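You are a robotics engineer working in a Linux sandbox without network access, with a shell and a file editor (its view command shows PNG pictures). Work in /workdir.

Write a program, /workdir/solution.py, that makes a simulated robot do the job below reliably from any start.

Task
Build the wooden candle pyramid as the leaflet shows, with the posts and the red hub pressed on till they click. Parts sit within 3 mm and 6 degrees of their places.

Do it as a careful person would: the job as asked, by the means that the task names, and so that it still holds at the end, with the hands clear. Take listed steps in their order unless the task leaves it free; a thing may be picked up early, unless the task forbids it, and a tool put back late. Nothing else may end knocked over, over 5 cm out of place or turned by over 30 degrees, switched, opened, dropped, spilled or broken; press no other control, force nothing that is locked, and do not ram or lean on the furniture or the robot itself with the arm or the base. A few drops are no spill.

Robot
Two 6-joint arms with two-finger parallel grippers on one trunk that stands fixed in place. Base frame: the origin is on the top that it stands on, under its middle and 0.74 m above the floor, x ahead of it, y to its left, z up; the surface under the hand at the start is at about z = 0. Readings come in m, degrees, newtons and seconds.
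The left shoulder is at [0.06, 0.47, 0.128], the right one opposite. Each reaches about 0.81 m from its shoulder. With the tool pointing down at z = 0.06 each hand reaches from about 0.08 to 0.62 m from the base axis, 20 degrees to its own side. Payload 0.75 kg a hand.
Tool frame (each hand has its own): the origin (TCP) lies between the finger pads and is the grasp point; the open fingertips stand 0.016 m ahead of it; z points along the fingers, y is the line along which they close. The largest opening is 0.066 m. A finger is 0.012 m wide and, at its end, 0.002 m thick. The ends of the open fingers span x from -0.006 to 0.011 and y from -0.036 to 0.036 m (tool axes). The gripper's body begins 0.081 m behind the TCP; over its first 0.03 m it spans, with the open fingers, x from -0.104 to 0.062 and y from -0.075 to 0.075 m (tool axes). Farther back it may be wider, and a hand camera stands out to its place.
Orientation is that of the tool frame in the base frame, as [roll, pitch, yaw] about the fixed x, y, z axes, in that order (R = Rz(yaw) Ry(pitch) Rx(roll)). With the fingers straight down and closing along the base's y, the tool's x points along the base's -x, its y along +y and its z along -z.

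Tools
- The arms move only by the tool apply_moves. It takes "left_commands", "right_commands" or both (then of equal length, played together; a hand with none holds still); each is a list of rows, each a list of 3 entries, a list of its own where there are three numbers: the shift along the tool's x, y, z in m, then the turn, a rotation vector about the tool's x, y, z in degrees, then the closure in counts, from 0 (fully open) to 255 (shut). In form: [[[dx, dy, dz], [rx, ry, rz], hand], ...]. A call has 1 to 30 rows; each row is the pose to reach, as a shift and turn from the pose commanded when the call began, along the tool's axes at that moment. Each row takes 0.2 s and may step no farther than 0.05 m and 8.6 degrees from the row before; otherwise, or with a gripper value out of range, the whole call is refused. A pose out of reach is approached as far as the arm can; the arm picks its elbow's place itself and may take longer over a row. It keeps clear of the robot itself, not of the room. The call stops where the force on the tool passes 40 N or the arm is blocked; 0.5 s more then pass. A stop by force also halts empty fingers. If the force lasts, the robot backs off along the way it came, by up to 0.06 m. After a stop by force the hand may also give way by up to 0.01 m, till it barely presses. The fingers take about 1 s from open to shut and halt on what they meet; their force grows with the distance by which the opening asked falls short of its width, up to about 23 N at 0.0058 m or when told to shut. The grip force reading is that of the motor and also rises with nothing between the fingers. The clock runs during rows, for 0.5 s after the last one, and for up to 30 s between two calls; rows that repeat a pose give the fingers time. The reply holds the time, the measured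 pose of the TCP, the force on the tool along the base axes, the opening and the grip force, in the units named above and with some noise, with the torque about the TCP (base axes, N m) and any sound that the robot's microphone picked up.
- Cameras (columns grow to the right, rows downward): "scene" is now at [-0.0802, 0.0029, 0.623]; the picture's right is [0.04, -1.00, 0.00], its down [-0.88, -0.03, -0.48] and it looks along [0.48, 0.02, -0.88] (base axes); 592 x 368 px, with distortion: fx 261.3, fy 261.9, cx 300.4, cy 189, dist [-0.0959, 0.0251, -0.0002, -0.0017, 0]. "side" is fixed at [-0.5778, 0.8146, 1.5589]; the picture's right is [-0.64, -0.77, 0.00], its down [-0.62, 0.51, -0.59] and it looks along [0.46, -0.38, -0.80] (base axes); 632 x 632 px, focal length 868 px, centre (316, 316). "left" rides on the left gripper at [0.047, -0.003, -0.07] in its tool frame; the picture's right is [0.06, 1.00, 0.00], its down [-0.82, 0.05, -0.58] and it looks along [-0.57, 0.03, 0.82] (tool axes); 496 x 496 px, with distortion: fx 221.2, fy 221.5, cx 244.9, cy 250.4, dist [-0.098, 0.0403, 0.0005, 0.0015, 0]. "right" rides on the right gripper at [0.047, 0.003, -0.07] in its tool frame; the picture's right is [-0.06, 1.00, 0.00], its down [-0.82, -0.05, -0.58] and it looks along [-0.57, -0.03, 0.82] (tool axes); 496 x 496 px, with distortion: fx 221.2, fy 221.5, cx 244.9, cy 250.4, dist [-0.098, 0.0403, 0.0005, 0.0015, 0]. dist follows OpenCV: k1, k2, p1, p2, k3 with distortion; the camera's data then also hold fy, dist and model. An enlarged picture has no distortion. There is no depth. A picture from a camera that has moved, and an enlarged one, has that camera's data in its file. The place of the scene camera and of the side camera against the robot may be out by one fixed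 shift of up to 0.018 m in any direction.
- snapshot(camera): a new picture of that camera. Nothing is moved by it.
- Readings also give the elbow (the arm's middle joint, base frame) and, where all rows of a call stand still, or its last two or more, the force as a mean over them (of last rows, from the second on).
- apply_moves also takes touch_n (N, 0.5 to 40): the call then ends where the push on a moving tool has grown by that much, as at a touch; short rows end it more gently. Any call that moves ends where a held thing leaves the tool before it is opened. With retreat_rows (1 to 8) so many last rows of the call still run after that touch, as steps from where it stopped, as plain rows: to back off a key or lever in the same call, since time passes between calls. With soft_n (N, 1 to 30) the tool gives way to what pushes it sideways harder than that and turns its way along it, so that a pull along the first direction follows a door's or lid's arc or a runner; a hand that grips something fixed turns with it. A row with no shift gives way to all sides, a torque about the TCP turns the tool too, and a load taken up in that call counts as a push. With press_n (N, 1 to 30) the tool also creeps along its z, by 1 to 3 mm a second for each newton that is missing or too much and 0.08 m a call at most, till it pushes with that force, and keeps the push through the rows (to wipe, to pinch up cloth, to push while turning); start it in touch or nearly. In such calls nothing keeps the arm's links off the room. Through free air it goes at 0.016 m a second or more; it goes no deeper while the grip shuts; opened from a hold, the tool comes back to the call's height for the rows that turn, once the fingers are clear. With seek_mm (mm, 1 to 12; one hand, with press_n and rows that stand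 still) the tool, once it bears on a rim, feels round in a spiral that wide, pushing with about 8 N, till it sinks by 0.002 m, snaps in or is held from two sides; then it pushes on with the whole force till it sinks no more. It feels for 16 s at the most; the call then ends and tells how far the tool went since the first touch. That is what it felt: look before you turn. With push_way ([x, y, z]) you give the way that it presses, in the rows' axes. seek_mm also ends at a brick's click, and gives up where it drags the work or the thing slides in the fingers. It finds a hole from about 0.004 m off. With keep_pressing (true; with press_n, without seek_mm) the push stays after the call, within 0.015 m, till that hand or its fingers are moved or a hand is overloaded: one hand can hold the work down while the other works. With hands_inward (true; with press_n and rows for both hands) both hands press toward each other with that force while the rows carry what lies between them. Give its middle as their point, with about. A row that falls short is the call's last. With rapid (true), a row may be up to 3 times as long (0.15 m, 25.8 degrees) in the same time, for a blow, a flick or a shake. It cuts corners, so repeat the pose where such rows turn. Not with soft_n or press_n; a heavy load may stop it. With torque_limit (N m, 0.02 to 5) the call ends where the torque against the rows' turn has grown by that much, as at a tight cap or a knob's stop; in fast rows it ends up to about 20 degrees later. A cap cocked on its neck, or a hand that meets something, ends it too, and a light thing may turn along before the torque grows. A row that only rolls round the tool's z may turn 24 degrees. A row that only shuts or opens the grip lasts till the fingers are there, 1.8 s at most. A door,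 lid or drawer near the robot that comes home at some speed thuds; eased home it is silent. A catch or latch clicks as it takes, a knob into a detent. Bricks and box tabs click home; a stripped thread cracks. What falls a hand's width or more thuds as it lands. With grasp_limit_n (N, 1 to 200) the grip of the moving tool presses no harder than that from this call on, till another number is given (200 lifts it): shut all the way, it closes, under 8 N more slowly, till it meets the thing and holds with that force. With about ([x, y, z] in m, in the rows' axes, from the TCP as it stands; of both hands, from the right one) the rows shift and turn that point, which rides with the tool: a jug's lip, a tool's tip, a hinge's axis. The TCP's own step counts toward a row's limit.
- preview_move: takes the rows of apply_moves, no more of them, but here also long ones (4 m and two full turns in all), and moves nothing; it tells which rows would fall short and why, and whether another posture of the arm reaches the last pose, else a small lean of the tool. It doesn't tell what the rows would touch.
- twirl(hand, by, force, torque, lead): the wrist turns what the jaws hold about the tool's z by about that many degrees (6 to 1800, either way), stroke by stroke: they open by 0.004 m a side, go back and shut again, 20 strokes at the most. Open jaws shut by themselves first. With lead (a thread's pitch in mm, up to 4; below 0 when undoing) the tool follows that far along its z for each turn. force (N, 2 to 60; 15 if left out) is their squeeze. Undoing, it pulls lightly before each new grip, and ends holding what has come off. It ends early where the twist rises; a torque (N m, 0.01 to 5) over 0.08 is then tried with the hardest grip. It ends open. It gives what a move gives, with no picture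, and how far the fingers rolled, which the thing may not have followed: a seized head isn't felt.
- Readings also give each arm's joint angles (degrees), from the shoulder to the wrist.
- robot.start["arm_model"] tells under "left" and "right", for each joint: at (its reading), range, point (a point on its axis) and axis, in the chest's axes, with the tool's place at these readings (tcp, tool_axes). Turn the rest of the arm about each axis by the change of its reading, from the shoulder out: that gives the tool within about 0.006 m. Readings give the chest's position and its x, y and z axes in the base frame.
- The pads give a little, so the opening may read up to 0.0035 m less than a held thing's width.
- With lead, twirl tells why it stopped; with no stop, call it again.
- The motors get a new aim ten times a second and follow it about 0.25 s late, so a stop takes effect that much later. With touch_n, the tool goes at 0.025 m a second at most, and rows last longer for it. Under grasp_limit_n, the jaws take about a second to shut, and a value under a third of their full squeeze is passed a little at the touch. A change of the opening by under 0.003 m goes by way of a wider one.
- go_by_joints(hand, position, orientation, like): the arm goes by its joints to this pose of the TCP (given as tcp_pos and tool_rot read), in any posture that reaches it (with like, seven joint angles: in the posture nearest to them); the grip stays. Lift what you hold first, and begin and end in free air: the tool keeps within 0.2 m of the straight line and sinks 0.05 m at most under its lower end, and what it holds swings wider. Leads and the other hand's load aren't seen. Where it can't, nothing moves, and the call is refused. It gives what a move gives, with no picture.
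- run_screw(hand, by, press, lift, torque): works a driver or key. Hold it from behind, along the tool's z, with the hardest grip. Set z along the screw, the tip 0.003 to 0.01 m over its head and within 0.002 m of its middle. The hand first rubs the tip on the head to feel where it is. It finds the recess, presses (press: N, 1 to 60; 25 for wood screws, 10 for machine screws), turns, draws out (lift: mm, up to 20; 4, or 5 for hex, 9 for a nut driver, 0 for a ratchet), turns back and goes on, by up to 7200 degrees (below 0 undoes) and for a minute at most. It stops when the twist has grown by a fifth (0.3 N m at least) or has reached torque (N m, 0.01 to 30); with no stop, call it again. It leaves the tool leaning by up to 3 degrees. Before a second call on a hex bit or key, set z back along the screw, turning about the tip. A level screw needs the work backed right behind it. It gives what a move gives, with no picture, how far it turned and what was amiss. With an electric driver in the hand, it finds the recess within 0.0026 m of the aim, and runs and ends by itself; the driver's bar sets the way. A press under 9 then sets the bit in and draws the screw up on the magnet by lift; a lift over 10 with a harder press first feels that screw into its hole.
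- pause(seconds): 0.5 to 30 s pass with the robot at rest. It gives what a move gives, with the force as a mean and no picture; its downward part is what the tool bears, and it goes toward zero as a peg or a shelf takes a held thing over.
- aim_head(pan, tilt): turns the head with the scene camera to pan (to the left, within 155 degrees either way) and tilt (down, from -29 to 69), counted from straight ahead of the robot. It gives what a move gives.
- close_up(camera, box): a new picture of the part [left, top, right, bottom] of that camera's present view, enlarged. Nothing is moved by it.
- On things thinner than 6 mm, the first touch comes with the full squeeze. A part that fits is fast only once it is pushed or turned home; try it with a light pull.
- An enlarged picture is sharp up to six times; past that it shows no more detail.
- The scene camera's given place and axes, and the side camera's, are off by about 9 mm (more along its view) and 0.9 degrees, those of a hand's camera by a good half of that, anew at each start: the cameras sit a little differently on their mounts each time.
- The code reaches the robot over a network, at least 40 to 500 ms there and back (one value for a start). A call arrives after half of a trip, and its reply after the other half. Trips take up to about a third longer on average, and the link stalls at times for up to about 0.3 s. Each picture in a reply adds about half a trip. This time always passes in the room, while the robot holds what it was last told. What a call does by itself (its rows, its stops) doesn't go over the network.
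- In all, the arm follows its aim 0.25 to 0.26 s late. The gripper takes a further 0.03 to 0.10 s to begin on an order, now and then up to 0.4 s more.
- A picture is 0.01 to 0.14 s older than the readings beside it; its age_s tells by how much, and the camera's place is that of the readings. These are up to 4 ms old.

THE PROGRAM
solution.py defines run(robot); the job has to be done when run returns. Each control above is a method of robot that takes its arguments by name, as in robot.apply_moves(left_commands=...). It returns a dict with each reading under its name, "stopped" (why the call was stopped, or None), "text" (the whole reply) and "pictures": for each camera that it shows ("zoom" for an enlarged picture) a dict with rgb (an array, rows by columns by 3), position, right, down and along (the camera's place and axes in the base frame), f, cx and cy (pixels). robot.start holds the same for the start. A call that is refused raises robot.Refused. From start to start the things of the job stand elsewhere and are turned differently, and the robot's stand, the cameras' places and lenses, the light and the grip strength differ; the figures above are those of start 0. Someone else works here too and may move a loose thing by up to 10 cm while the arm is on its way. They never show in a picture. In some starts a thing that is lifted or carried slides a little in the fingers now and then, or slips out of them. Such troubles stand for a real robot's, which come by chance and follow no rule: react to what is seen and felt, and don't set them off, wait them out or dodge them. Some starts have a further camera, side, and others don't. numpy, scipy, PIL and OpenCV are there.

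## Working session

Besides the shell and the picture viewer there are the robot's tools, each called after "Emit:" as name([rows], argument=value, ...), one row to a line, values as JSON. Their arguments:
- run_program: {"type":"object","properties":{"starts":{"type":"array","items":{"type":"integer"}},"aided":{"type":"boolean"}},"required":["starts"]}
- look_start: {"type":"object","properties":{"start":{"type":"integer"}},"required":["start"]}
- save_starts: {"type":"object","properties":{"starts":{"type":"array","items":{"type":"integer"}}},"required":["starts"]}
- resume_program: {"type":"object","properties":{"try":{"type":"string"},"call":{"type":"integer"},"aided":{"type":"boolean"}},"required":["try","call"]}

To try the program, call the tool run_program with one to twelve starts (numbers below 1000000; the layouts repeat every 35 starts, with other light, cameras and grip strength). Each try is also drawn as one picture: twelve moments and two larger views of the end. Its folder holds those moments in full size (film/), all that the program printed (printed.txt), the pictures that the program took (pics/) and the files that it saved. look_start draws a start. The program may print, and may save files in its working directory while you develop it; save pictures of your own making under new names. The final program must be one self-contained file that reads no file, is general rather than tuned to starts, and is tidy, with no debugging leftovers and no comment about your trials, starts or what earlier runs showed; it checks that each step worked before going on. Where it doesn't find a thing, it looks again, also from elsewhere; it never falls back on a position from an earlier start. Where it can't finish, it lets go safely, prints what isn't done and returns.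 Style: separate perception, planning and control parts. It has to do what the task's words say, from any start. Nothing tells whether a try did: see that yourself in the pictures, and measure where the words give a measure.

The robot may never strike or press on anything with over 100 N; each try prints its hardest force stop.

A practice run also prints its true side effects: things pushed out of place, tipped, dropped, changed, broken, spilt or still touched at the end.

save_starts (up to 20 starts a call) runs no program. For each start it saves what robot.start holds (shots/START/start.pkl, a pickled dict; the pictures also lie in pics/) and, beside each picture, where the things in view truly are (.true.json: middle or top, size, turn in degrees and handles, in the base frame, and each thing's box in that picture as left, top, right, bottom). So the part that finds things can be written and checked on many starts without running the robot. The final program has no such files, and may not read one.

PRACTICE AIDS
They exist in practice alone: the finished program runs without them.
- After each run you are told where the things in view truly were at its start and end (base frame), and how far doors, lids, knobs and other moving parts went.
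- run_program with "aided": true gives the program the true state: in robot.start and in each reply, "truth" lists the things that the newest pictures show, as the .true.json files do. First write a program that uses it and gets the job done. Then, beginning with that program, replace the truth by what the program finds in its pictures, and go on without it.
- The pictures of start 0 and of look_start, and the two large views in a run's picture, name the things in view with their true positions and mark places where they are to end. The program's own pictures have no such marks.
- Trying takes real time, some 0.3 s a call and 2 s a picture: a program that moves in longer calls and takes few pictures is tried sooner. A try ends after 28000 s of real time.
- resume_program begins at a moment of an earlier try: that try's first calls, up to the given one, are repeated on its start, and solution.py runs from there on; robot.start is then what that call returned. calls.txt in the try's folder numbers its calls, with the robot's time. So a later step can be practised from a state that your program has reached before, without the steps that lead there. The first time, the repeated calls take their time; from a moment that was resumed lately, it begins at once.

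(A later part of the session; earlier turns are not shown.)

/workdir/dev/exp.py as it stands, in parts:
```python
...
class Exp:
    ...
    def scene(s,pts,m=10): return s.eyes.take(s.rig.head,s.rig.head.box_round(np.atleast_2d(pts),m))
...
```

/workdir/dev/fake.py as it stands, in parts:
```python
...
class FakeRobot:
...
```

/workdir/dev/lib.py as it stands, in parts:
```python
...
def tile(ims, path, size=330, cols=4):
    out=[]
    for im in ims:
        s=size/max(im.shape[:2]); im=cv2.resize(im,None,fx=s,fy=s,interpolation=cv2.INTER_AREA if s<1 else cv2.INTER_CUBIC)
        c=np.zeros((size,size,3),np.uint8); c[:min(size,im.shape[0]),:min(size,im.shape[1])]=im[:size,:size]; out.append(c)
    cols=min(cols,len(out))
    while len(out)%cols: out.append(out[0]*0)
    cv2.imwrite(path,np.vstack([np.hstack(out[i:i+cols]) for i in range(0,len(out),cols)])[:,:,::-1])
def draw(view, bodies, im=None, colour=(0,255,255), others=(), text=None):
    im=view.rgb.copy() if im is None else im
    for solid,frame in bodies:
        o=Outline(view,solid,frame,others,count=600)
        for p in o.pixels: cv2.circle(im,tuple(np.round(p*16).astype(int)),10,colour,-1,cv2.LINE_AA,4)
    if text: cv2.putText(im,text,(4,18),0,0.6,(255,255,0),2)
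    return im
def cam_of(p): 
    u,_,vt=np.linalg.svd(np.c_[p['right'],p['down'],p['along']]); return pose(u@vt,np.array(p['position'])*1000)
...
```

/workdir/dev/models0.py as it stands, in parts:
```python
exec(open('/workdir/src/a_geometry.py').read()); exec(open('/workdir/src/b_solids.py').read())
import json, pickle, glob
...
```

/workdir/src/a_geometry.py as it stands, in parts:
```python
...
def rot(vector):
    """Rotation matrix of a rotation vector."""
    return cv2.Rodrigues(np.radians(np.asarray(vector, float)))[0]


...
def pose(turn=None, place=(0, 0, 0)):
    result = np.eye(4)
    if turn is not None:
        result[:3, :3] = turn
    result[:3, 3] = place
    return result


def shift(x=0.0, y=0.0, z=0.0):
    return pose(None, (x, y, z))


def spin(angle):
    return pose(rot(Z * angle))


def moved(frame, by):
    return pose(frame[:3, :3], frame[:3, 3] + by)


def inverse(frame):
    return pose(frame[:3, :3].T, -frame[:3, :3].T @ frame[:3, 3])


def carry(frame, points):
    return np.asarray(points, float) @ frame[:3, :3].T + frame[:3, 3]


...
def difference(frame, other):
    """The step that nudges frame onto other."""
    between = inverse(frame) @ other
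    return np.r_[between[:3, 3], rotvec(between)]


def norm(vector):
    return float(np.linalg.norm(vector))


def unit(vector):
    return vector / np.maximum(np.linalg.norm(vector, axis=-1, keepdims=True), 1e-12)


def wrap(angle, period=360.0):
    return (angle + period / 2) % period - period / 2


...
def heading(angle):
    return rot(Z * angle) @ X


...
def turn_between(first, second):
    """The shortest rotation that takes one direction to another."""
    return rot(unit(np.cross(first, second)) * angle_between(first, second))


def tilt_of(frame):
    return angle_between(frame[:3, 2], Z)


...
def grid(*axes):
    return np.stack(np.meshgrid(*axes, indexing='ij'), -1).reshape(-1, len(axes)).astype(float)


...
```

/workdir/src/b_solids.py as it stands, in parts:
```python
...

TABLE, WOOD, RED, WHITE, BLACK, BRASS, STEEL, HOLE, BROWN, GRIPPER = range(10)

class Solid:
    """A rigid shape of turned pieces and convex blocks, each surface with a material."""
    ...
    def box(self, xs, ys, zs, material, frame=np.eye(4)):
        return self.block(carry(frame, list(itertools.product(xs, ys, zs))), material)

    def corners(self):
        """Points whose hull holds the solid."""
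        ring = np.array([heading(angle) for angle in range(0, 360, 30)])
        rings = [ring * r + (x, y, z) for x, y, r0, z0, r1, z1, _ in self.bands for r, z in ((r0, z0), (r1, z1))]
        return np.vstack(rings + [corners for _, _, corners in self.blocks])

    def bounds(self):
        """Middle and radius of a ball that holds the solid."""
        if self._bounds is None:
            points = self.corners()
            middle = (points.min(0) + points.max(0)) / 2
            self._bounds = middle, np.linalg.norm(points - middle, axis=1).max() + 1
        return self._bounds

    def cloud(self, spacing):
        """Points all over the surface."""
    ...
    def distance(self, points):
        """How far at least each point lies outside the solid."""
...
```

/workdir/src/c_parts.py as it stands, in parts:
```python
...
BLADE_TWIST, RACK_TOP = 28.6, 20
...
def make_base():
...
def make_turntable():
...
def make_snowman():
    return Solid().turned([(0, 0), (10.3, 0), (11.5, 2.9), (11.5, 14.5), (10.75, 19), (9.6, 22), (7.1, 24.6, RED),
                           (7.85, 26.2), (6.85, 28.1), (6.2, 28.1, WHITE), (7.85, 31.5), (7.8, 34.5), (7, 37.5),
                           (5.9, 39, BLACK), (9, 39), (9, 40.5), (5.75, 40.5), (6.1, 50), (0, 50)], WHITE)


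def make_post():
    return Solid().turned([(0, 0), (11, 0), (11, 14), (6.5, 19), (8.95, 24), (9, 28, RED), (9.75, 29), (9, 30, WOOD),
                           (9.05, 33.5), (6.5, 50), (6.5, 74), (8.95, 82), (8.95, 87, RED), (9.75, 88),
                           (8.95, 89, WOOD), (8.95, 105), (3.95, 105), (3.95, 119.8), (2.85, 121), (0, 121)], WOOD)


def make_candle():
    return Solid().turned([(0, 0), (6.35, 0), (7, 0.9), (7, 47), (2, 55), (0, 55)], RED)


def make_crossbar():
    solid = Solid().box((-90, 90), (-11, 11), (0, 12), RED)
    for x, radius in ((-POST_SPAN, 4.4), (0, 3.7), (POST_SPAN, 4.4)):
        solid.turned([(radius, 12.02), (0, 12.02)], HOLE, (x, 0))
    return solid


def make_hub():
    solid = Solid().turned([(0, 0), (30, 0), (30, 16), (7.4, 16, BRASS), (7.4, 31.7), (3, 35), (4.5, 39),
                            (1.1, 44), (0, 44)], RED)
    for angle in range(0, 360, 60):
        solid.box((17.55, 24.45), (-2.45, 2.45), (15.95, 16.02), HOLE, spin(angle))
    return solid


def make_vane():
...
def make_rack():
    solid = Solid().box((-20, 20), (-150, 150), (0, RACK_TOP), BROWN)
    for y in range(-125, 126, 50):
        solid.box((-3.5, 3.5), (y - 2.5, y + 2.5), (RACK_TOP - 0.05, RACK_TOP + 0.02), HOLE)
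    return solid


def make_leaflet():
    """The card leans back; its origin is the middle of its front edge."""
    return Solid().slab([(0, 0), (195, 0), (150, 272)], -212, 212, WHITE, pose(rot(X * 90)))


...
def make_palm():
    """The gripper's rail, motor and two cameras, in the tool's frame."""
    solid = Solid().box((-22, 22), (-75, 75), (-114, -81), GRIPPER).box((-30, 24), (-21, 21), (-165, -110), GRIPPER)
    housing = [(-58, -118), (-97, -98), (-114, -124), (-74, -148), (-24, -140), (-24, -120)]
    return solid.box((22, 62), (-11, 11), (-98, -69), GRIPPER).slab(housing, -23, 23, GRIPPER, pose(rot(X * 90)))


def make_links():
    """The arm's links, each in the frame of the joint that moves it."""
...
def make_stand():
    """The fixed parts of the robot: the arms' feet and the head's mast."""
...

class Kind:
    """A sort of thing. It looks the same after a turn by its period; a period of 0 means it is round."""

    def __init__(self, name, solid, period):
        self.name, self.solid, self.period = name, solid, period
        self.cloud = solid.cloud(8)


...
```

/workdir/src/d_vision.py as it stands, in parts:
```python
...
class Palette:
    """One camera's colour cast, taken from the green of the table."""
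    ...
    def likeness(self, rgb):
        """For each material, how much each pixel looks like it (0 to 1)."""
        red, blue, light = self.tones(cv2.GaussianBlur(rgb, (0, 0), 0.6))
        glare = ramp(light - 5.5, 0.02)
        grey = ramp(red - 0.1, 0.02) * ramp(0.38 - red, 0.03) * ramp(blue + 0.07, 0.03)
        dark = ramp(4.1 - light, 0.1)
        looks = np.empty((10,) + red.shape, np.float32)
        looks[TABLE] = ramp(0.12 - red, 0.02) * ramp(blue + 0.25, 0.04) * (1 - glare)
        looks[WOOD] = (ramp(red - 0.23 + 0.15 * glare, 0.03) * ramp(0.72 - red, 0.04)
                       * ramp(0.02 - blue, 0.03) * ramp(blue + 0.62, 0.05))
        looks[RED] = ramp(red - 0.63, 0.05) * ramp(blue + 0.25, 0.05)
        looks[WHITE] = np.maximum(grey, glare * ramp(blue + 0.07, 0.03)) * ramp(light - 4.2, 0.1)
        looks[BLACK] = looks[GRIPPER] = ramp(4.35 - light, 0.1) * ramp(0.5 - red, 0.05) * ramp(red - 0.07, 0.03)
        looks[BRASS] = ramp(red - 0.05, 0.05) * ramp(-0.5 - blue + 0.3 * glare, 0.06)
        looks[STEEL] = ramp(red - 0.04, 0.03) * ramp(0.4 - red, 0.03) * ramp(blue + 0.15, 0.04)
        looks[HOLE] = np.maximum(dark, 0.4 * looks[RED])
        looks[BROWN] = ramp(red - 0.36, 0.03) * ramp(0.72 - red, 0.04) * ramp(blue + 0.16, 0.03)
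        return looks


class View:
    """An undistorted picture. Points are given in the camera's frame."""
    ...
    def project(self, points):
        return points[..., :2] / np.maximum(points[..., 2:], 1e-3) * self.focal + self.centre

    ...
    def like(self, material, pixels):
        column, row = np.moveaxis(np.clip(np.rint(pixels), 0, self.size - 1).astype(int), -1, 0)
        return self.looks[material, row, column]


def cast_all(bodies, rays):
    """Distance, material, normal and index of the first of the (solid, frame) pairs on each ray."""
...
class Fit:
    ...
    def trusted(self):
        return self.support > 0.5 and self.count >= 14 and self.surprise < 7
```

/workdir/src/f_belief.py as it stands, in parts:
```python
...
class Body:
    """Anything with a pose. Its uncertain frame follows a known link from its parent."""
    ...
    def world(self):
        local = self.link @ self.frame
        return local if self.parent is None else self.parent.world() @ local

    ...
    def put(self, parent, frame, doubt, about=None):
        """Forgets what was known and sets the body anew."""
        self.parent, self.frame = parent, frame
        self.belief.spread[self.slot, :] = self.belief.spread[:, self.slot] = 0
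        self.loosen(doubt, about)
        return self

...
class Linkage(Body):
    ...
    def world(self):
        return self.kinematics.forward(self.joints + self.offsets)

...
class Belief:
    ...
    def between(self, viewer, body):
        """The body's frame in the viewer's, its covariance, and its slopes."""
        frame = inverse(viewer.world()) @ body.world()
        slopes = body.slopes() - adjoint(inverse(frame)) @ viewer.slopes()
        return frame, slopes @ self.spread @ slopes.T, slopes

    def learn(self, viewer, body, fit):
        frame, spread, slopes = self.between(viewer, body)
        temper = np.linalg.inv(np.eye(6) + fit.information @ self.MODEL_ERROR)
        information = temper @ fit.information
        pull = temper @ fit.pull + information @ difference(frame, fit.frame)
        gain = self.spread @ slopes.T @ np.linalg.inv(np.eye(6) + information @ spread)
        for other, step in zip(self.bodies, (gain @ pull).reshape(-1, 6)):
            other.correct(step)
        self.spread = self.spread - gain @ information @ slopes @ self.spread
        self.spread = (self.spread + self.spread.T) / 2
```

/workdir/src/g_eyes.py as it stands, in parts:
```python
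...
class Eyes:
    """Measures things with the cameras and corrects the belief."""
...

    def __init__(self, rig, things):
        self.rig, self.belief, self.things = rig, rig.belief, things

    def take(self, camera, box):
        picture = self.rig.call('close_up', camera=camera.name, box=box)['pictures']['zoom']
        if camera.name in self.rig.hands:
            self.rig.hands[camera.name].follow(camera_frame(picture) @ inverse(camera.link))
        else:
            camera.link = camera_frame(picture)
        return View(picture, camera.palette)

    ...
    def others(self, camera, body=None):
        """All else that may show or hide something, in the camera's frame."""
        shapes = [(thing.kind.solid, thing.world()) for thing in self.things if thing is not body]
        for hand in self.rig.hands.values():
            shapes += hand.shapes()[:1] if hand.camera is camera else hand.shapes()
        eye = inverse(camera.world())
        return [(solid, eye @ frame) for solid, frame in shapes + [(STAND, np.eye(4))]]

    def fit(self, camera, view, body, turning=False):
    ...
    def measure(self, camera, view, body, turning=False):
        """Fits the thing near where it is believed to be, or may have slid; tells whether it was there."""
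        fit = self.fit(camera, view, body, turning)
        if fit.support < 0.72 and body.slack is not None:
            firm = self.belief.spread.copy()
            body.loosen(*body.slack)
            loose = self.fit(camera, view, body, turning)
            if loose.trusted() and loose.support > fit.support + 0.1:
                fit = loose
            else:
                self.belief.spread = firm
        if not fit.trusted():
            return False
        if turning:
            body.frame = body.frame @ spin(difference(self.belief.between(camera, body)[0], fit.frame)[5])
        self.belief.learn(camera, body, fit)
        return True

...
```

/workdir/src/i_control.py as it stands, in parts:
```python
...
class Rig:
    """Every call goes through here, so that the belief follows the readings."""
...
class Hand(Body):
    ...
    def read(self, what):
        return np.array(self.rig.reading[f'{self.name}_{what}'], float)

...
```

View /workdir/pics/a.png

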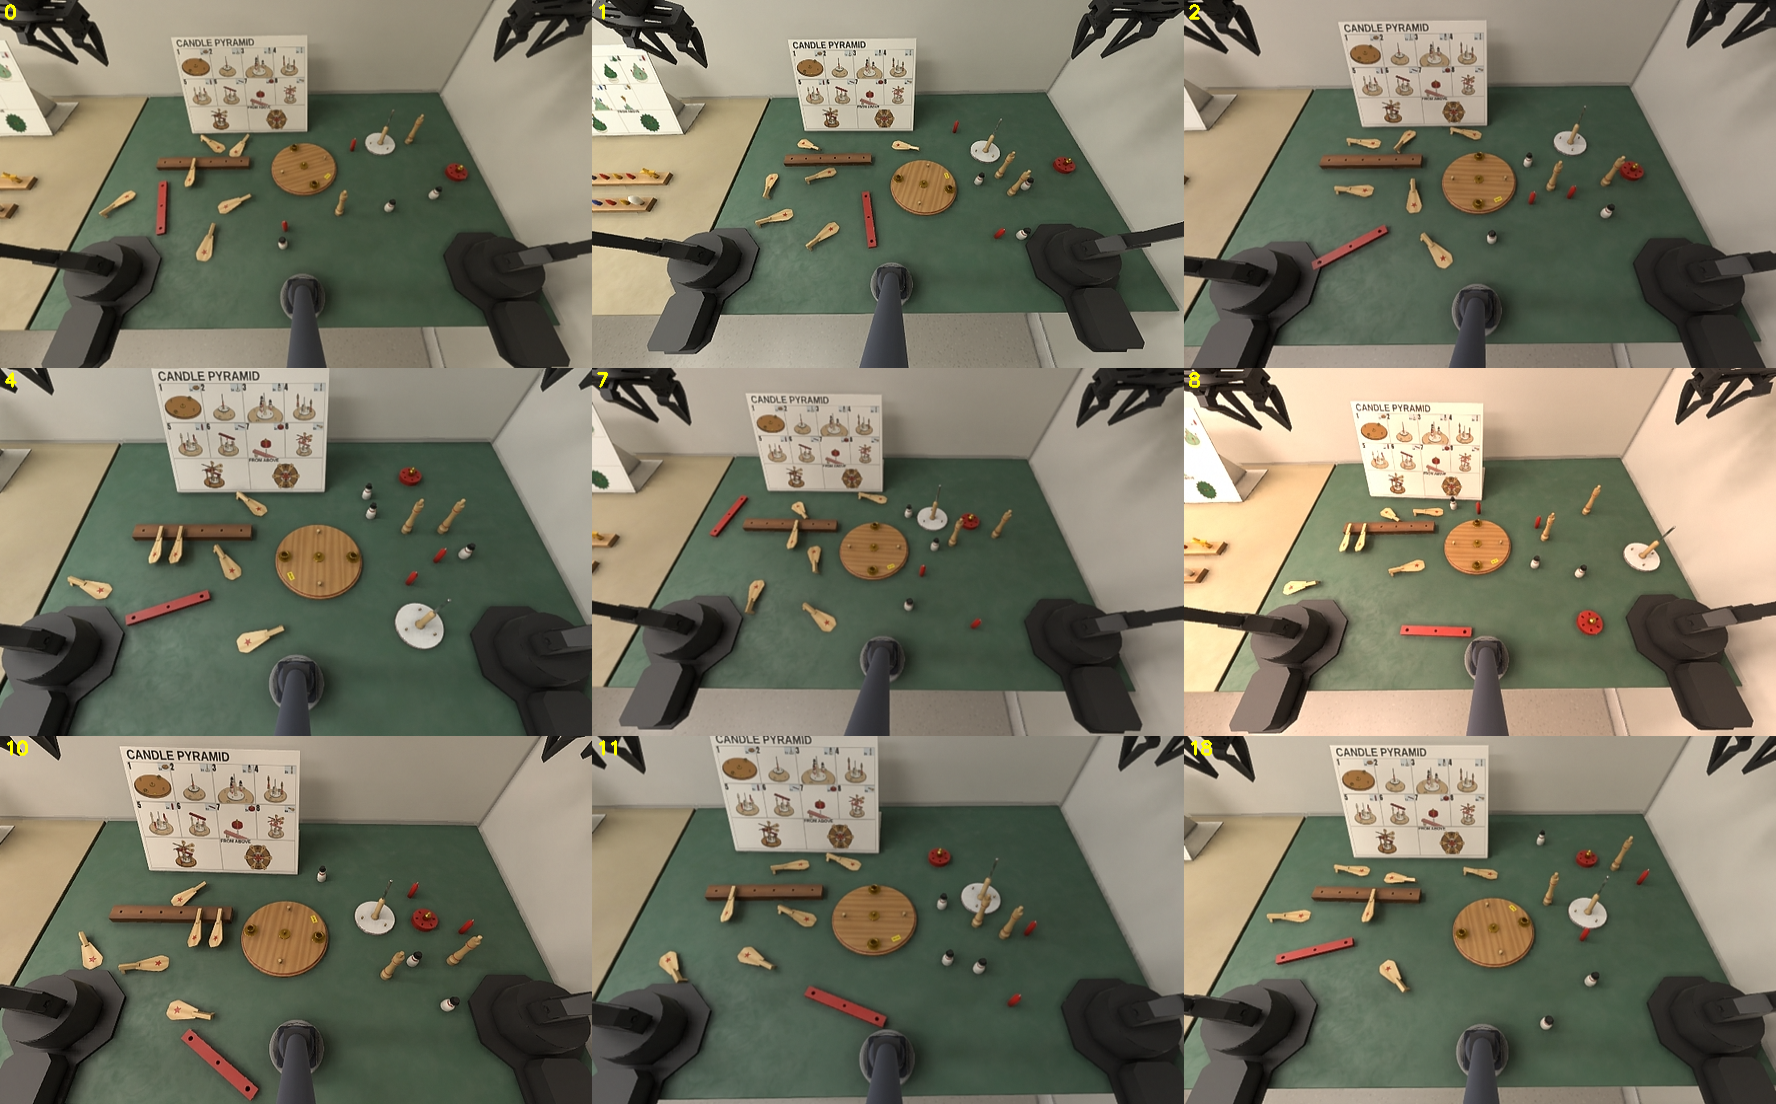

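```bash
cd /workdir; export OMP_NUM_THREADS=1
cat > dev/w3.py <<'E'
exec(open('/workdir/dev/lib.py').read()); exec(open('/workdir/dev/fake.py').read())
ims=[]
for i in range(20):
    r=FakeRobot(i); v=View(r.d['full'],Palette(r.d['scene']['rgb'])); eye=cam_of(r.d['full'])
    green=ndimage.binary_opening(cv2.GaussianBlur(v.looks[TABLE],(0,0),1)>.6,iterations=2)
    lab,n=ndimage.label(green); big=lab==np.bincount(lab[green]).argmax()
    px=cv2.convexHull(np.argwhere(big)[:,::-1].astype(np.int32))[:,0]
    rays=v.rays(px)@eye[:3,:3].T; pts=eye[:3,3]-rays*(eye[2,3]/rays[:,2:])
    c,s,a=cv2.minAreaRect(pts[:,:2].astype(np.float32)); box=cv2.boxPoints((c,s,a))
    print(i,np.round(c),np.round(s),round(wrap(a,90),1))
    im=v.rgb.copy(); im[big]//=2
    cv2.polylines(im,[v.project(carry(inverse(eye),np.c_[box,np.zeros(4)])).astype(np.int32)],True,(255,0,255),1); ims.append(cv2.resize(im,(400,250),interpolation=cv2.INTER_AREA))
cv2.imwrite('pics/a.png',np.vstack([np.hstack(ims[i:i+4]) for i in range(0,20,4)])[:,:,::-1])
E
rm -f pics/a.png; python3 dev/w3.py
```

```text
0 [358.  13.] [ 844. 1202.] 1.0
1 [385. -87.] [ 864. 1221.] 0.8
2 [353.  36.] [ 858. 1232.] 0.5
3 [373. -70.] [ 864. 1236.] 0.1
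4 [349. -22.] [ 854. 1255.] 0.1
5 [375.  27.] [ 850. 1213.] 0.0
6 [384.  11.] [ 867. 1218.] 1.1
7 [375.  44.] [1204.  843.] -0.7
8 [381.   8.] [ 882. 1241.] 0.6
9 [386.  16.] [ 881. 1245.] 0.4
10 [319.  34.] [1264.  825.] -0.8
11 [353.  38.] [ 818. 1178.] 1.1
12 [371.  12.] [1241.  872.] -0.5
13 [354. -91.] [1236.  858.] -1.2
14 [392.   3.] [ 875. 1233.] 0.6
15 [381.  21.] [1232.  868.] -0.7
16 [369.  14.] [ 844. 1204.] 0.2
17 [342. -13.] [ 800. 1211.] 0.1
18 [360.  26.] [ 851. 1218.] 0.5
19 [369.  13.] [ 854. 1224.] 0.1
```

View /workdir/pics/a.png

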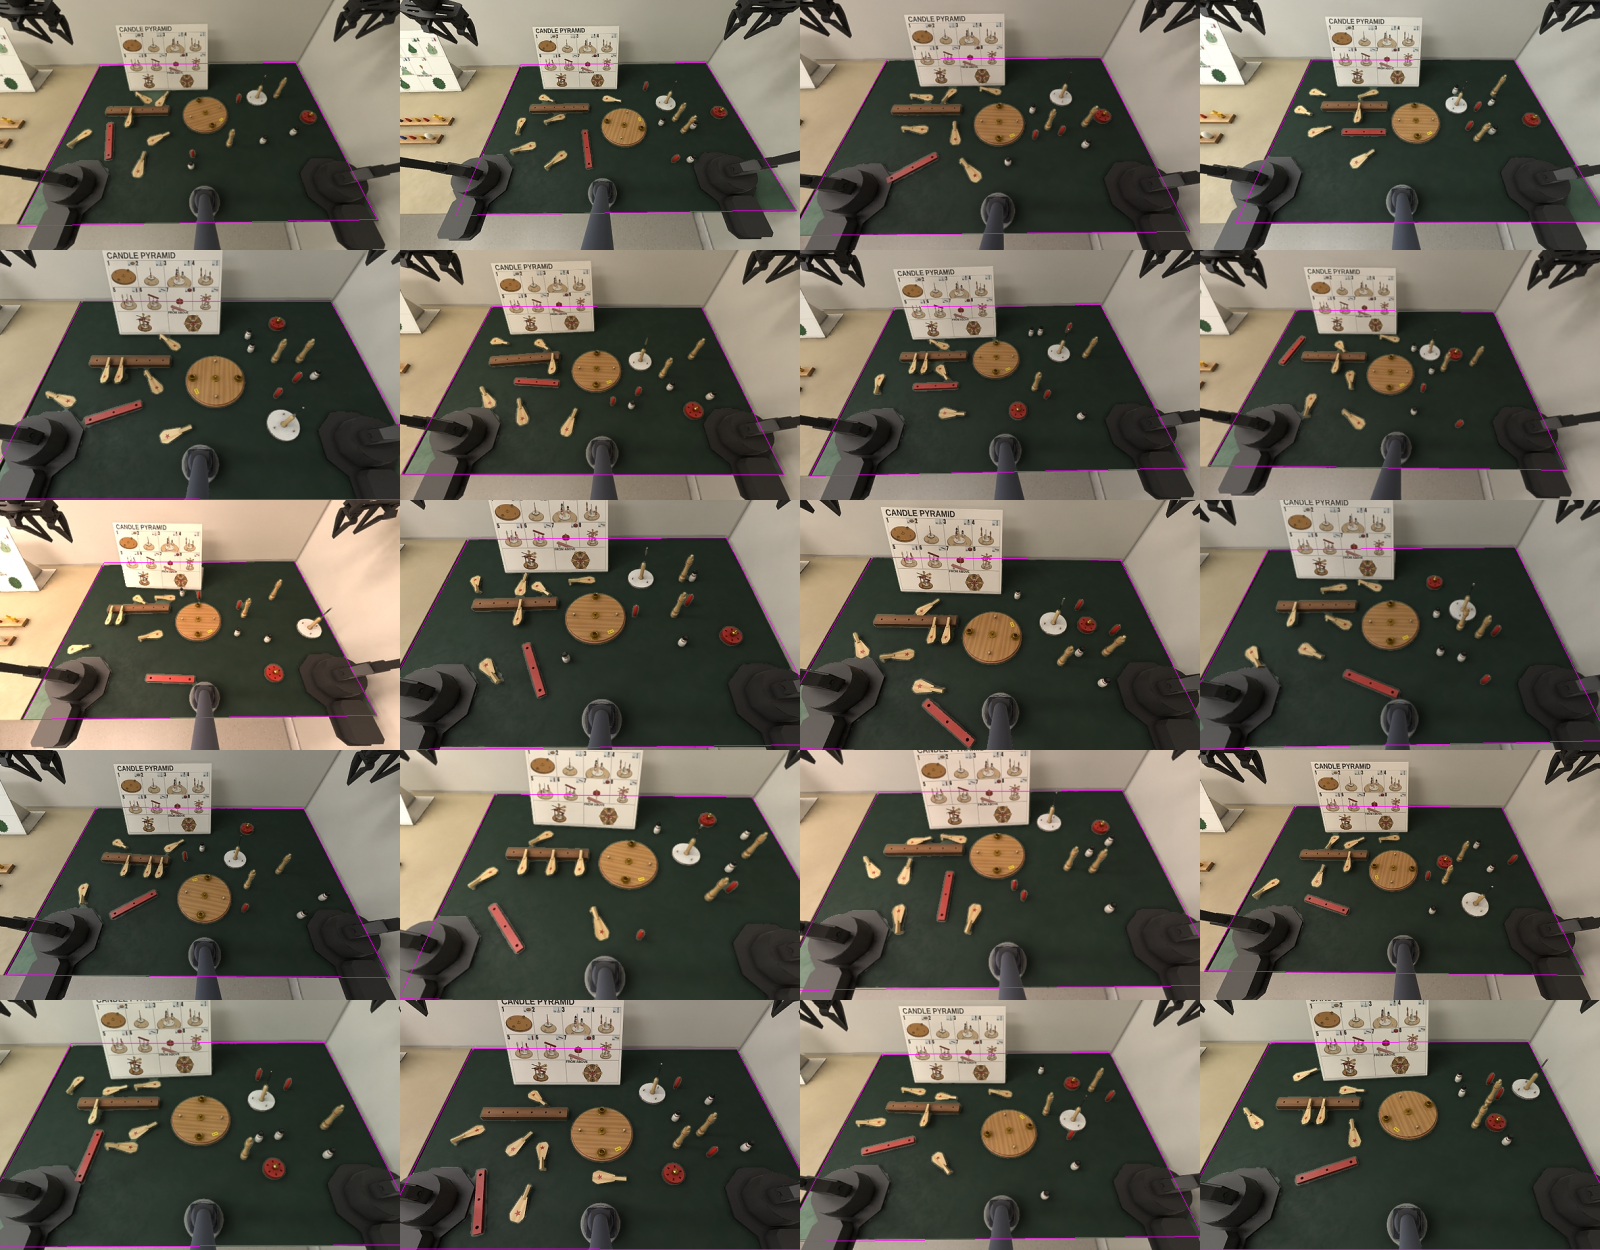

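```bash
cd /workdir; export OMP_NUM_THREADS=1
python3 - <<'E'
import re
p='src/c_parts.py'; s=open(p).read()
i=s.index('class Kind:')
s=s[:i]+'''def make_room(low, high, walled):
    """What lies beyond the table's edges: a wall, or else a neighbour that is to be left alone."""
    solid = Solid()
    for turn, edge, wall in zip((0, 90, 180, 270), (high[0], high[1], -low[0], -low[1]), walled):
        solid.box((edge, edge + 3000), (-3000, 3000), (-5, 1500 if wall else 5), WHITE, spin(turn))
    return solid


def lying(z, pitch, roll=0.0):
    return pose(rot(Y * pitch) @ rot(X * roll), Z * z)


class Kind:
    """A sort of thing. It looks the same after a turn by its period; a period of 0 means it is round.

    Its rests are the ways in which it stays on a level surface, the usual one first."""

    def __init__(self, name, count, solid, colour, period, rests=(np.eye(4),)):
        self.name, self.count, self.solid, self.colour = name, count, solid, colour
        self.period, self.rests = period, rests
        self.cloud = solid.cloud(8)


UPRIGHT = np.eye(4)
LEAFLET = Kind('leaflet', 1, make_leaflet(), WHITE, 360)
BASE = Kind('base', 1, make_base(), WOOD, 180)
RACK = Kind('rack', 1, make_rack(), BROWN, 180)
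TURNTABLE = Kind('turntable', 1, make_turntable(), WHITE, 120, (UPRIGHT, lying(50, 108.5)))
CROSSBAR = Kind('crossbar', 1, make_crossbar(), RED, 180, (UPRIGHT, lying(11, 0, 90)))
HUB = Kind('hub', 1, make_hub(), RED, 60, (UPRIGHT, lying(30, 90), lying(32.4, 134)))
VANE = Kind('vane', 6, make_vane(), WOOD, 360, (lying(13, 9.7, -31.5), lying(5.5, -7.7, -79), lying(13, 3.8, 158)))
POST = Kind('post', 2, make_post(), WOOD, 0, (UPRIGHT, lying(11.3, 91.2)))
SNOWMAN = Kind('snowman', 3, make_snowman(), WHITE, 0, (UPRIGHT, lying(12.8, 95.5)))
CANDLE = Kind('candle', 2, make_candle(), RED, 0, (UPRIGHT, lying(7, 90)))
KINDS = (LEAFLET, BASE, RACK, TURNTABLE, CROSSBAR, HUB, VANE, POST, SNOWMAN, CANDLE)
RACKED = lying(RACK_TOP + 1, 4)
PALM, LINKS, STAND = make_palm(), make_links(), make_stand()
'''
open(p,'w').write(s)
E
cat > dev/w4.py <<'E'
exec(open('/workdir/dev/lib.py').read())
for k in KINDS:
    for r in k.rests:
        p=carry(r,k.solid.corners()); o=np.argsort(p[:,2])[:6]
        print(k.name,p[o,2].round(1),k.solid.corners()[o[:3]].round(0).tolist(),len(k.cloud))
E
python3 dev/w4.py; grep -n "def shapefit" -A28 dev/models0.py
```

```text
leaflet [ -0.  -0.   0.   0. 272. 272.] [[0.0, 212.0, -0.0], [195.0, 212.0, -0.0], [0.0, -212.0, 0.0]] 5875
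base [0. 0. 0. 0. 0. 0.] [[-52.0, -89.0, 0.0], [-0.0, -103.0, 0.0], [52.0, -89.0, 0.0]] 1378
rack [ 0.  0.  0.  0. 20. 20.] [[-20.0, -150.0, 0.0], [-20.0, 150.0, 0.0], [20.0, 150.0, 0.0]] 494
turntable [0. 0. 0. 0. 0. 0.] [[0.0, 0.0, 0.0], [0.0, 0.0, 0.0], [0.0, 0.0, 0.0]] 777
turntable [-0.6 -0.6 -0.2 -0.2 -0.2 -0.2] [[3.0, 0.0, 151.0], [3.0, 0.0, 151.0], [3.0, -1.0, 151.0]] 777
crossbar [ 0.  0.  0.  0. 12. 12.] [[-90.0, -11.0, 0.0], [-90.0, 11.0, 0.0], [90.0, 11.0, 0.0]] 186
crossbar [0.  0.  0.  0.  6.6 6.6] [[-90.0, -11.0, 0.0], [-90.0, -11.0, 12.0], [90.0, -11.0, 12.0]] 186
hub [0. 0. 0. 0. 0. 0.] [[0.0, 0.0, 0.0], [0.0, 0.0, 0.0], [0.0, 0.0, 0.0]] 285
hub [0. 0. 0. 0. 4. 4.] [[30.0, 0.0, 0.0], [30.0, 0.0, 0.0], [30.0, 0.0, 16.0]] 285
hub [-0.3 -0.3  1.   1.   1.1  1.1] [[30.0, 0.0, 16.0], [30.0, 0.0, 16.0], [1.0, 0.0, 44.0]] 285
vane [-0.6 -0.5  0.4  0.8  0.9  1.2] [[96.0, 9.0, 9.0], [94.0, 12.0, 10.0], [96.0, -8.0, -1.0]] 169
vane [0.5 0.6 0.7 1.5 1.6 1.8] [[78.0, 18.0, 14.0], [-6.0, 4.0, 0.0], [-3.0, 2.0, -12.0]] 169
vane [-0.5 -0.5 -0.4 -0.2 -0.2  1.1] [[94.0, 11.0, 12.0], [83.0, 17.0, 15.0], [36.0, -4.0, 10.0]] 169
post [0. 0. 0. 0. 0. 0.] [[0.0, 0.0, 0.0], [0.0, 0.0, 0.0], [0.0, 0.0, 0.0]] 290
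post [-0.3 -0.3  0.   0.   0.2  0.2] [[10.0, 0.0, 88.0], [10.0, 0.0, 88.0], [11.0, 0.0, 14.0]] 290
snowman [0. 0. 0. 0. 0. 0.] [[0.0, 0.0, 0.0], [0.0, 0.0, 0.0], [0.0, 0.0, 0.0]] 205
snowman [-0.  -0.  -0.  -0.   0.1  0.1] [[9.0, 0.0, 40.0], [9.0, 0.0, 40.0], [12.0, 0.0, 14.0]] 205
candle [0. 0. 0. 0. 0. 0.] [[0.0, 0.0, 0.0], [0.0, 0.0, 0.0], [0.0, 0.0, 0.0]] 87
candle [0.  0.  0.  0.  0.7 0.7] [[7.0, 0.0, 1.0], [7.0, 0.0, 1.0], [7.0, 0.0, 47.0]] 87
80:def shapefit(build,x,names,obs,iters=4,sd=1.0,r=4,sig=1.0):
81-    """obs: list of [view,T]; refines shape parameters and poses"""
82-    from scipy.spatial import cKDTree
83-    x=dict(x); x0=dict(x); m=len(names)
84-    for it in range(iters):
85-        H=np.zeros((m+6*len(obs),)*2); g=np.zeros(len(H)); S=build(x)
86-        pert=[build({**x,k:x[k]+0.02}) for k in names]
87-        for j,(view,T) in enumerate(obs):
88-            P,t,uv,n,_,_=samples(view,S,T,3); e,w=match(view,uv,n,r,sig); Jp=jac(view,T,P,n); J=np.zeros((len(P),len(H)))
89-            J[:,m+6*j:m+6*j+6]=Jp; eye=inverse(T)[:3,3]
90-            for i,S2 in enumerate(pert):
91-                Q,tq=S2.contours(eye,0.25); 
92-                _,idx=cKDTree(Q).query(P,k=4); idx=idx[np.arange(len(P)),np.abs((tq[idx]*t[:,None]).sum(2)).round(2).argmax(1)]
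93-                d=Q[idx]-P; d-=unit(t+tq[idx]*np.sign((tq[idx]*t).sum(1))[:,None])*(d*unit(t+tq[idx]*np.sign((tq[idx]*t).sum(1))[:,None])).sum(1)[:,None]
94-                d[np.linalg.norm(d,axis=1)>0.06]=0
95-                J[:,i]=(Jp[:,:3]*d).sum(1)/0.02
96-            H+=J.T@(J*w[:,None]); g+=J.T@(w*e)
97-        H+=np.diag([1/sd**2]*m+[1e-2]*6*len(obs)); g[:m]+=[(x0[k]-x[k])/sd**2 for k in names]
98-        d=np.linalg.solve(H,g)
99-        for i,k in enumerate(names): x[k]=float(x[k]+d[i])
100-        for j,o in enumerate(obs): o[1]=nudge(o[1],d[m+6*j:m+6*j+6])
101-    s=np.sqrt(np.diag(np.linalg.inv(H)))
102-    print(', '.join(f'{k}={x[k]:.2f}({s[i]:.2f})' for i,k in enumerate(names)))
103-    return x
104-def search(view,solid,T0,r=90,scales=(0.94,0.97,1,1.03,1.06),rolls=(-3,0,3),sd=(20,20,20,3,3,3)):
105-    best=None
106-    for s in scales:
107-        for ro in rolls:
108-            T=T0.copy(); T[:3,3]*=s; T=pose(rot(unit(T[:3,3])*ro))@T
```

```bash
cd /workdir; export OMP_NUM_THREADS=1
python3 - <<'E'
p='src/f_belief.py'; s=open(p).read()
s=s.replace('''    def learn(self, viewer, body, fit):
        frame, spread, slopes = self.between(viewer, body)
        temper = np.linalg.inv(np.eye(6) + fit.information @ self.MODEL_ERROR)
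        information = temper @ fit.information
        pull = temper @ fit.pull + information @ difference(frame, fit.frame)
''','''    def learn(self, viewer, body, seen, information, pull=np.zeros(6)):
        """Takes in a measurement: the body's frame as seen, and how firmly each step of it is held."""
        frame, spread, slopes = self.between(viewer, body)
        temper = np.linalg.inv(np.eye(6) + information @ self.MODEL_ERROR)
        information = temper @ information
        pull = temper @ pull + information @ difference(frame, seen)
''')
s+='''

class Scene:
    """The kit, those of its things whose places are known, and what stands round them."""

    def __init__(self, rig):
        self.hands, self.head = rig.hands, rig.head
        self.kit = [Body(rig.belief, kind) for kind in KINDS for _ in range(kind.count)]
        self.things, self.room, self.table = [], [], None

    def all(self, kind):
        return [thing for thing in self.things if thing.kind is kind]

    def one(self, kind):
        return next(thing for thing in self.kit if thing.kind is kind)

    def lost(self):
        return [thing for thing in self.kit if thing not in self.things]

    def family(self, body):
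        """The thing and all that is fitted to it."""
        return [body] + [member for thing in self.things if thing.parent is body for member in self.family(thing)]

    def forget(self, body):
        gone = self.family(body)
        self.things = [thing for thing in self.things if thing not in gone]

    def shapes(self, *without):
        """The solids and frames of all but these things and hands."""
        shapes = [(thing.kind.solid, thing.world()) for thing in self.things if thing not in without]
        arms = [shape for hand in self.hands.values() if hand not in without for shape in hand.shapes()]
        return shapes + arms + [(STAND, np.eye(4))] + self.room

    def clearance(self, kind, frame, *without):
        """How far a thing put there would be from all else; below 0 it would overlap."""
        points = carry(frame, kind.cloud[::len(kind.cloud) // 200 + 1])
        return min(solid.distance(carry(inverse(other), points)).min() for solid, other in self.shapes(*without))

    def ground(self, place):
        """The height of the highest thing below this place."""
        far = cast_all([(solid, moved(frame, -place)) for solid, frame in self.shapes()], -Z[None])[0][0]
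        return max(place[2] - far, 0)
'''
open(p,'w').write(s)
p='src/g_eyes.py'; s=open(p).read()
s=s.replace('''    def __init__(self, rig, things):
        self.rig, self.belief, self.things = rig, rig.belief, things
''','''    def __init__(self, rig, scene):
        self.rig, self.belief, self.scene = rig, rig.belief, scene
''')
s=s.replace('''        shapes = [(thing.kind.solid, thing.world()) for thing in self.things if thing is not body]
        for hand in self.rig.hands.values():
            shapes += hand.shapes()[:1] if hand.camera is camera else hand.shapes()
        eye = inverse(camera.world())
        return [(solid, eye @ frame) for solid, frame in shapes + [(STAND, np.eye(4))]]
''','''        hand, eye = self.rig.hands.get(camera.name), inverse(camera.world())
        shapes = self.scene.shapes(body, hand) + (hand.shapes()[:1] if hand else [])
        return [(solid, eye @ frame) for solid, frame in shapes]
''')
s=s.replace("self.belief.learn(camera, body, fit)","self.belief.learn(camera, body, fit.frame, fit.information, fit.pull)")
open(p,'w').write(s)
E
git init -q . 2>/dev/null; printf 'runs\ndata\nshots\npics\nstart0\n*.pkl\n__pycache__\n' > .gitignore; git add -A >/dev/null 2>&1; git -c user.name=a -c user.email=a@b commit -qm "before survey" 2>&1 | tail -1
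git mv src/h_space.py src/j_space.py; git mv src/i_control.py src/m_control.py
cat > src/h_survey.py <<'E'


# ======================================================================================
# Perception: finding things whose places are not known
# ======================================================================================

def stencil(kind, frame):
    """Points on the thing as the camera would see it, their materials, a ring round it, and its heart."""
    middle, radius = kind.solid.bounds()
    middle, span = carry(frame, middle), np.linspace(-1.15, 1.15, 39) * radius
    rays = unit(middle + grid(span, span, [0]) @ turn_between(Z, middle).T)
    far, material = (layer.reshape(39, 39) for layer in cast_all([(kind.solid, frame)], rays)[:2])
    gap, nearest = ndimage.distance_transform_edt(~np.isfinite(far), return_indices=True)
    points = rays.reshape(39, 39, 3) * far[tuple(nearest)][..., None]
    heart = points.reshape(-1, 3)[ndimage.distance_transform_edt(material == kind.colour).argmax()]
    inside, ring = gap == 0, (gap > 1) & (gap < 2.3)
    thin = inside.sum() // 70 + 1
    return points[inside][::thin], material[inside][::thin], points[ring][::ring.sum() // 50 + 1], heart


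class Search:
    """Matches the things' colours with those parts of a view that nothing known explains."""

    CELL, LEAST = 220, 0.5

    def __init__(self, view, eye, others):
        self.view, self.eye = view, eye
        self.stride = max(1, round(3 * view.focal / eye[2, 3] * -eye[2, 2]))
        self.looks = view.looks[:, ::self.stride, ::self.stride]
        self.rays = view.rays(grid(*(np.arange(count) * self.stride for count in self.looks.shape[1:]))[:, ::-1])
        self.taken = np.zeros(self.looks.shape, bool)
        self.taken[:] = (self.rays @ eye[2, :3] > -0.2).reshape(self.looks.shape[1:])
        for solid, frame in others:
            self.explain(solid, frame)

    def explain(self, solid, frame):
        material = cast_all([(solid, frame)], self.rays)[1].reshape(self.looks.shape[1:])
        for stuff in set(np.unique(material)) - {TABLE}:
            layers = slice(None) if stuff in (GRIPPER, BROWN, PAPER) else stuff
            self.taken[layers] |= cv2.dilate(np.uint8(material == stuff), np.ones((5, 5))) > 0

    def sample(self, layers, material, points):
        pixels = self.view.project(points)
        column, row = np.moveaxis(np.rint(pixels / self.stride).astype(int), -1, 0)
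        return layers[material, row.clip(0, layers.shape[1] - 1), column.clip(0, layers.shape[2] - 1)]

    def slide(self, rays, point):
        """The level shifts, in the camera's frame, that bring the point onto each ray."""
        up = self.eye[2, :3]
        return rays * ((point @ up) / (rays @ up))[:, None] - point

    def candidates(self, kind, rests):
        """Frames in the world where the thing may be, the likeliest first."""
        fresh = self.looks * ~self.taken
        shown = np.where(self.taken, 0.45, self.looks)
        shown = np.maximum(shown, shown[kind.colour])
        radius, inward = kind.solid.bounds()[1], inverse(self.eye)
        seeds = np.zeros(fresh.shape[1:], bool)
        seeds[::int(radius / 100) + 1, ::int(radius / 100) + 1] = True
        seeds = self.rays[(seeds & (fresh[kind.colour] > 0.6)).ravel()]
        spots = carry(self.eye, inward[:3, 3] + self.slide(seeds, inward[:3, 3]))
        cells = np.unique(spots[:, :2] // self.CELL, axis=0, return_inverse=True)[1].ravel()
        found = []
        for cell, rest in itertools.product(np.unique(cells), rests):
            for yaw in kind.yaws(rest):
                frame = shift(*spots[cells == cell, :2].mean(0)) @ spin(yaw) @ rest
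                frame = moved(frame, (frame[:3, 3] - carry(frame, kind.solid.bounds()[0])) * (1, 1, 0))
                inside, material, ring, heart = stencil(kind, inward @ frame)
                shifts = self.slide(seeds[cells == cell], heart)
                scores = self.sample(shown, material, inside + shifts[:, None]).mean(1)
                shifts, scores = shifts[scores > self.LEAST], scores[scores > self.LEAST]
                scores = scores - self.sample(fresh, kind.colour, ring + shifts[:, None]).mean(1)
                while len(scores) and scores.max() > self.LEAST:
                    best = shifts[scores.argmax()]
                    found.append((scores.max(), moved(frame, self.eye[:3, :3] @ best)))
                    scores = np.where(np.linalg.norm(shifts - best, axis=1) > 0.7 * radius, scores, 0)
        return sorted(found, key=lambda entry: -entry[0])


class Survey:
    """Finds the table and everything on it."""

    ON_TABLE = (300, 300, 0.1, 0.05, 0.05, 8)
    ASKEW = (300, 300, 2, 5, 5, 10)

    def __init__(self, rig, scene, eyes):
        self.rig, self.belief, self.scene, self.eyes = rig, rig.belief, scene, eyes

    def overview(self, camera):
        return self.eyes.take(camera, [0, 0, *map(int, camera.size)])

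    def map_table(self, view):
        """Takes the table's edges from its green top, and tells walls from a neighbouring table."""
        eye = self.rig.head.world()
        green = ndimage.binary_opening(cv2.GaussianBlur(view.looks[TABLE], (0, 0), 1) > 0.6, iterations=2)
        labels = ndimage.label(green)[0]
        rays = view.rays(np.argwhere(labels == np.bincount(labels[green]).argmax())[:, ::-1]) @ eye[:3, :3].T
        points = eye[:3, 3] - rays * eye[2, 3] / rays[:, 2:]
        low, high = points.min(0), points.max(0)
        walled = []
        for turn in (0, 90, 180, 270):
            beyond = (low + high) / 2 + heading(turn) * ((high - low) / 2 + 50) + np.outer(range(-100, 300, 10), abs(heading(turn + 90)))
            walled.append(turn != 180 and view.like(WOOD, view.project(carry(inverse(eye), beyond))).mean() < 0.4)
        self.scene.table, self.scene.room = (low, high), [(make_room(low, high, walled), np.eye(4))]

    def search(self, camera, view, fallen=False):
        """Looks for all lost things in this view."""
        search = Search(view, camera.world(), self.eyes.others(camera))
        for kind in dict.fromkeys(thing.kind for thing in self.scene.lost()):
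            rests = list(kind.rests if fallen else kind.rests[:1]) + [RACKED] * (kind is VANE)
            tried, misses = [], 0
            for score, frame in search.candidates(kind, rests):
                thing = next((thing for thing in self.scene.lost() if thing.kind is kind), None)
                if thing is None or misses > 3:
                    break
                ends = carry(frame, kind.solid.bounds()[0] + np.outer((-0.5, 0.5), X * kind.solid.bounds()[1]))
                if any(np.abs(ends - other).max() < 12 for other in tried) or not self.plausible(kind, frame):
                    continue
                tried.append(ends)
                self.score = score
                if self.confirm(camera, thing, frame):
                    search.explain(kind.solid, inverse(search.eye) @ thing.world())
                else:
                    misses += 1

    def plausible(self, kind, frame):
        lowest = carry(frame, kind.cloud)[:, 2].min()
        if lowest > 3 and self.scene.ground(frame[:3, 3] + 10 * Z) < 10:
            return False
        return self.scene.clearance(kind, frame, *self.scene.all(RACK) * (lowest > 3)) > -4

    def confirm(self, camera, thing, frame):
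        """Takes a closer look at a candidate, and keeps it if its edges are there."""
        thing.put(None, frame, self.ASKEW if 1 < tilt_of(frame) else self.ON_TABLE)
        thing.slack = None
        seen = self.belief.between(camera, thing)[0]
        ray = unit(inverse(seen)[:3, 3] - thing.kind.solid.bounds()[0])
        self.belief.learn(camera, thing, seen, np.pad((np.eye(3) - np.outer(ray, ray)) / 4 ** 2, (0, 3)))
        view = self.eyes.frame(camera, [thing])
        turning = thing.kind in (BASE, TURNTABLE, HUB) and tilt_of(frame) < 1
        if not self.eyes.measure(camera, view, thing, turning):
            return False
        self.scene.things.append(thing)
        return True
E
python3 - <<'E'
p='/workdir/src/b_solids.py'; s=open(p).read()
s=s.replace("TABLE, WOOD, RED, WHITE, BLACK, BRASS, STEEL, HOLE, BROWN, GRIPPER = range(10)","TABLE, WOOD, RED, WHITE, BLACK, BRASS, STEEL, HOLE, BROWN, GRIPPER, PAPER = range(11)")
open(p,'w').write(s)
p='/workdir/src/d_vision.py'; s=open(p).read()
s=s.replace("np.empty((10,)","np.empty((11,)").replace("looks[WHITE] = np","looks[WHITE] = looks[PAPER] = np")
open(p,'w').write(s)
p='/workdir/src/c_parts.py'; s=open(p).read()
s=s.replace("-212, 212, WHITE","-212, 212, PAPER").replace("1500 if wall else 5), WHITE","1500 if wall else 5), PAPER").replace("make_leaflet(), WHITE","make_leaflet(), PAPER")
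s=s.replace('''        self.cloud = solid.cloud(8)
''','''        self.cloud = solid.cloud(max(8, solid.bounds()[1] / 15))

    def yaws(self, rest):
        """The headings in which it looks different enough to be searched for."""
        if self is LEAFLET:
            return range(-30, 31, 3)
        if tilt_of(rest) < 1 and self.period < 180 or self is BASE:
            return [0]
        return np.arange(0, self.period if self.period == 180 else 360, min(10, 600 / self.solid.bounds()[1]))
''')
open(p,'w').write(s)
E
cat > dev/w5.py <<'E'
exec(open('/workdir/dev/lib.py').read()); exec(open('/workdir/dev/fake.py').read())
_fit=Eyes.fit; SHOW=[]
def fit_logged(self,camera,view,body,turning=False):
    prior=self.belief.between(camera,body)[0]; t=time.time(); f=_fit(self,camera,view,body,turning)
    if VERB or not f.trusted() or f.support<.65 and body.kind is not LEAFLET:
        print(f'  fit {body.kind.name} score {S.score:.2f} sup {f.support:.2f} n {f.count:.0f} sur {f.surprise:.1f}',body.world()[:3,3],difference(prior,f.frame),f'{time.time()-t:.1f}s')
        SHOW.append(draw(view,[(body.kind.solid,f.frame)],others=self.others(camera,body),text=f'{i} {body.kind.name} {S.score:.2f} {f.support:.2f}'))
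    return f
Eyes.fit=fit_logged
VERB=sys.argv[1]=='v'
for i in map(int,sys.argv[2:]):
    t=time.time(); r=FakeRobot(i); rig=Rig(r); scene=Scene(rig); eyes=Eyes(rig,scene); S=Survey(rig,scene,eyes)
    v=S.overview(rig.head); S.map_table(v); S.search(rig.head,v)
    print(i,'lost',[x.kind.name for x in scene.lost()],r.n,f'{time.time()-t:.0f}s',difference(np.eye(4),rig.head.frame))
    pickle.dump([(x.kind.name,x.world()) for x in scene.things]+[('table',scene.table)],open(f'data/found{i}.pkl','wb'))
if SHOW: tile(SHOW[:30],'pics/a.png',330,5)
E
rm -f pics/a.png; python3 dev/w5.py v 0
```

```text
bash: line 211: git: command not foundbash: git: command not found
bash: git: command not found
Traceback (most recent call last):
  File "/workdir/dev/w5.py", line 13, in <module>
    v=S.overview(rig.head); S.map_table(v); S.search(rig.head,v)
                                            ~~~~~~~~^^^^^^^^^^^^
  File "/workdir/src/h_survey.py", line 117, in search
    if any(np.abs(ends - other).max() < 12 for other in tried) or not self.plausible(kind, frame):
                                                                      ~~~~~~~~~~~~~~^^^^^^^^^^^^^
  File "/workdir/src/h_survey.py", line 130, in plausible
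    return self.scene.clearance(kind, frame, *self.scene.all(RACK) * (lowest > 3)) > -4
                                              ~~~~~~~~~~~~~~~~~~~~~^~~~~~~~~~~~~~
TypeError: can't multiply sequence by non-int of type 'numpy.bool'
```

View /workdir/pics/a.png

```text
The path /workdir/pics/a.png does not exist. Please provide a valid path.
```

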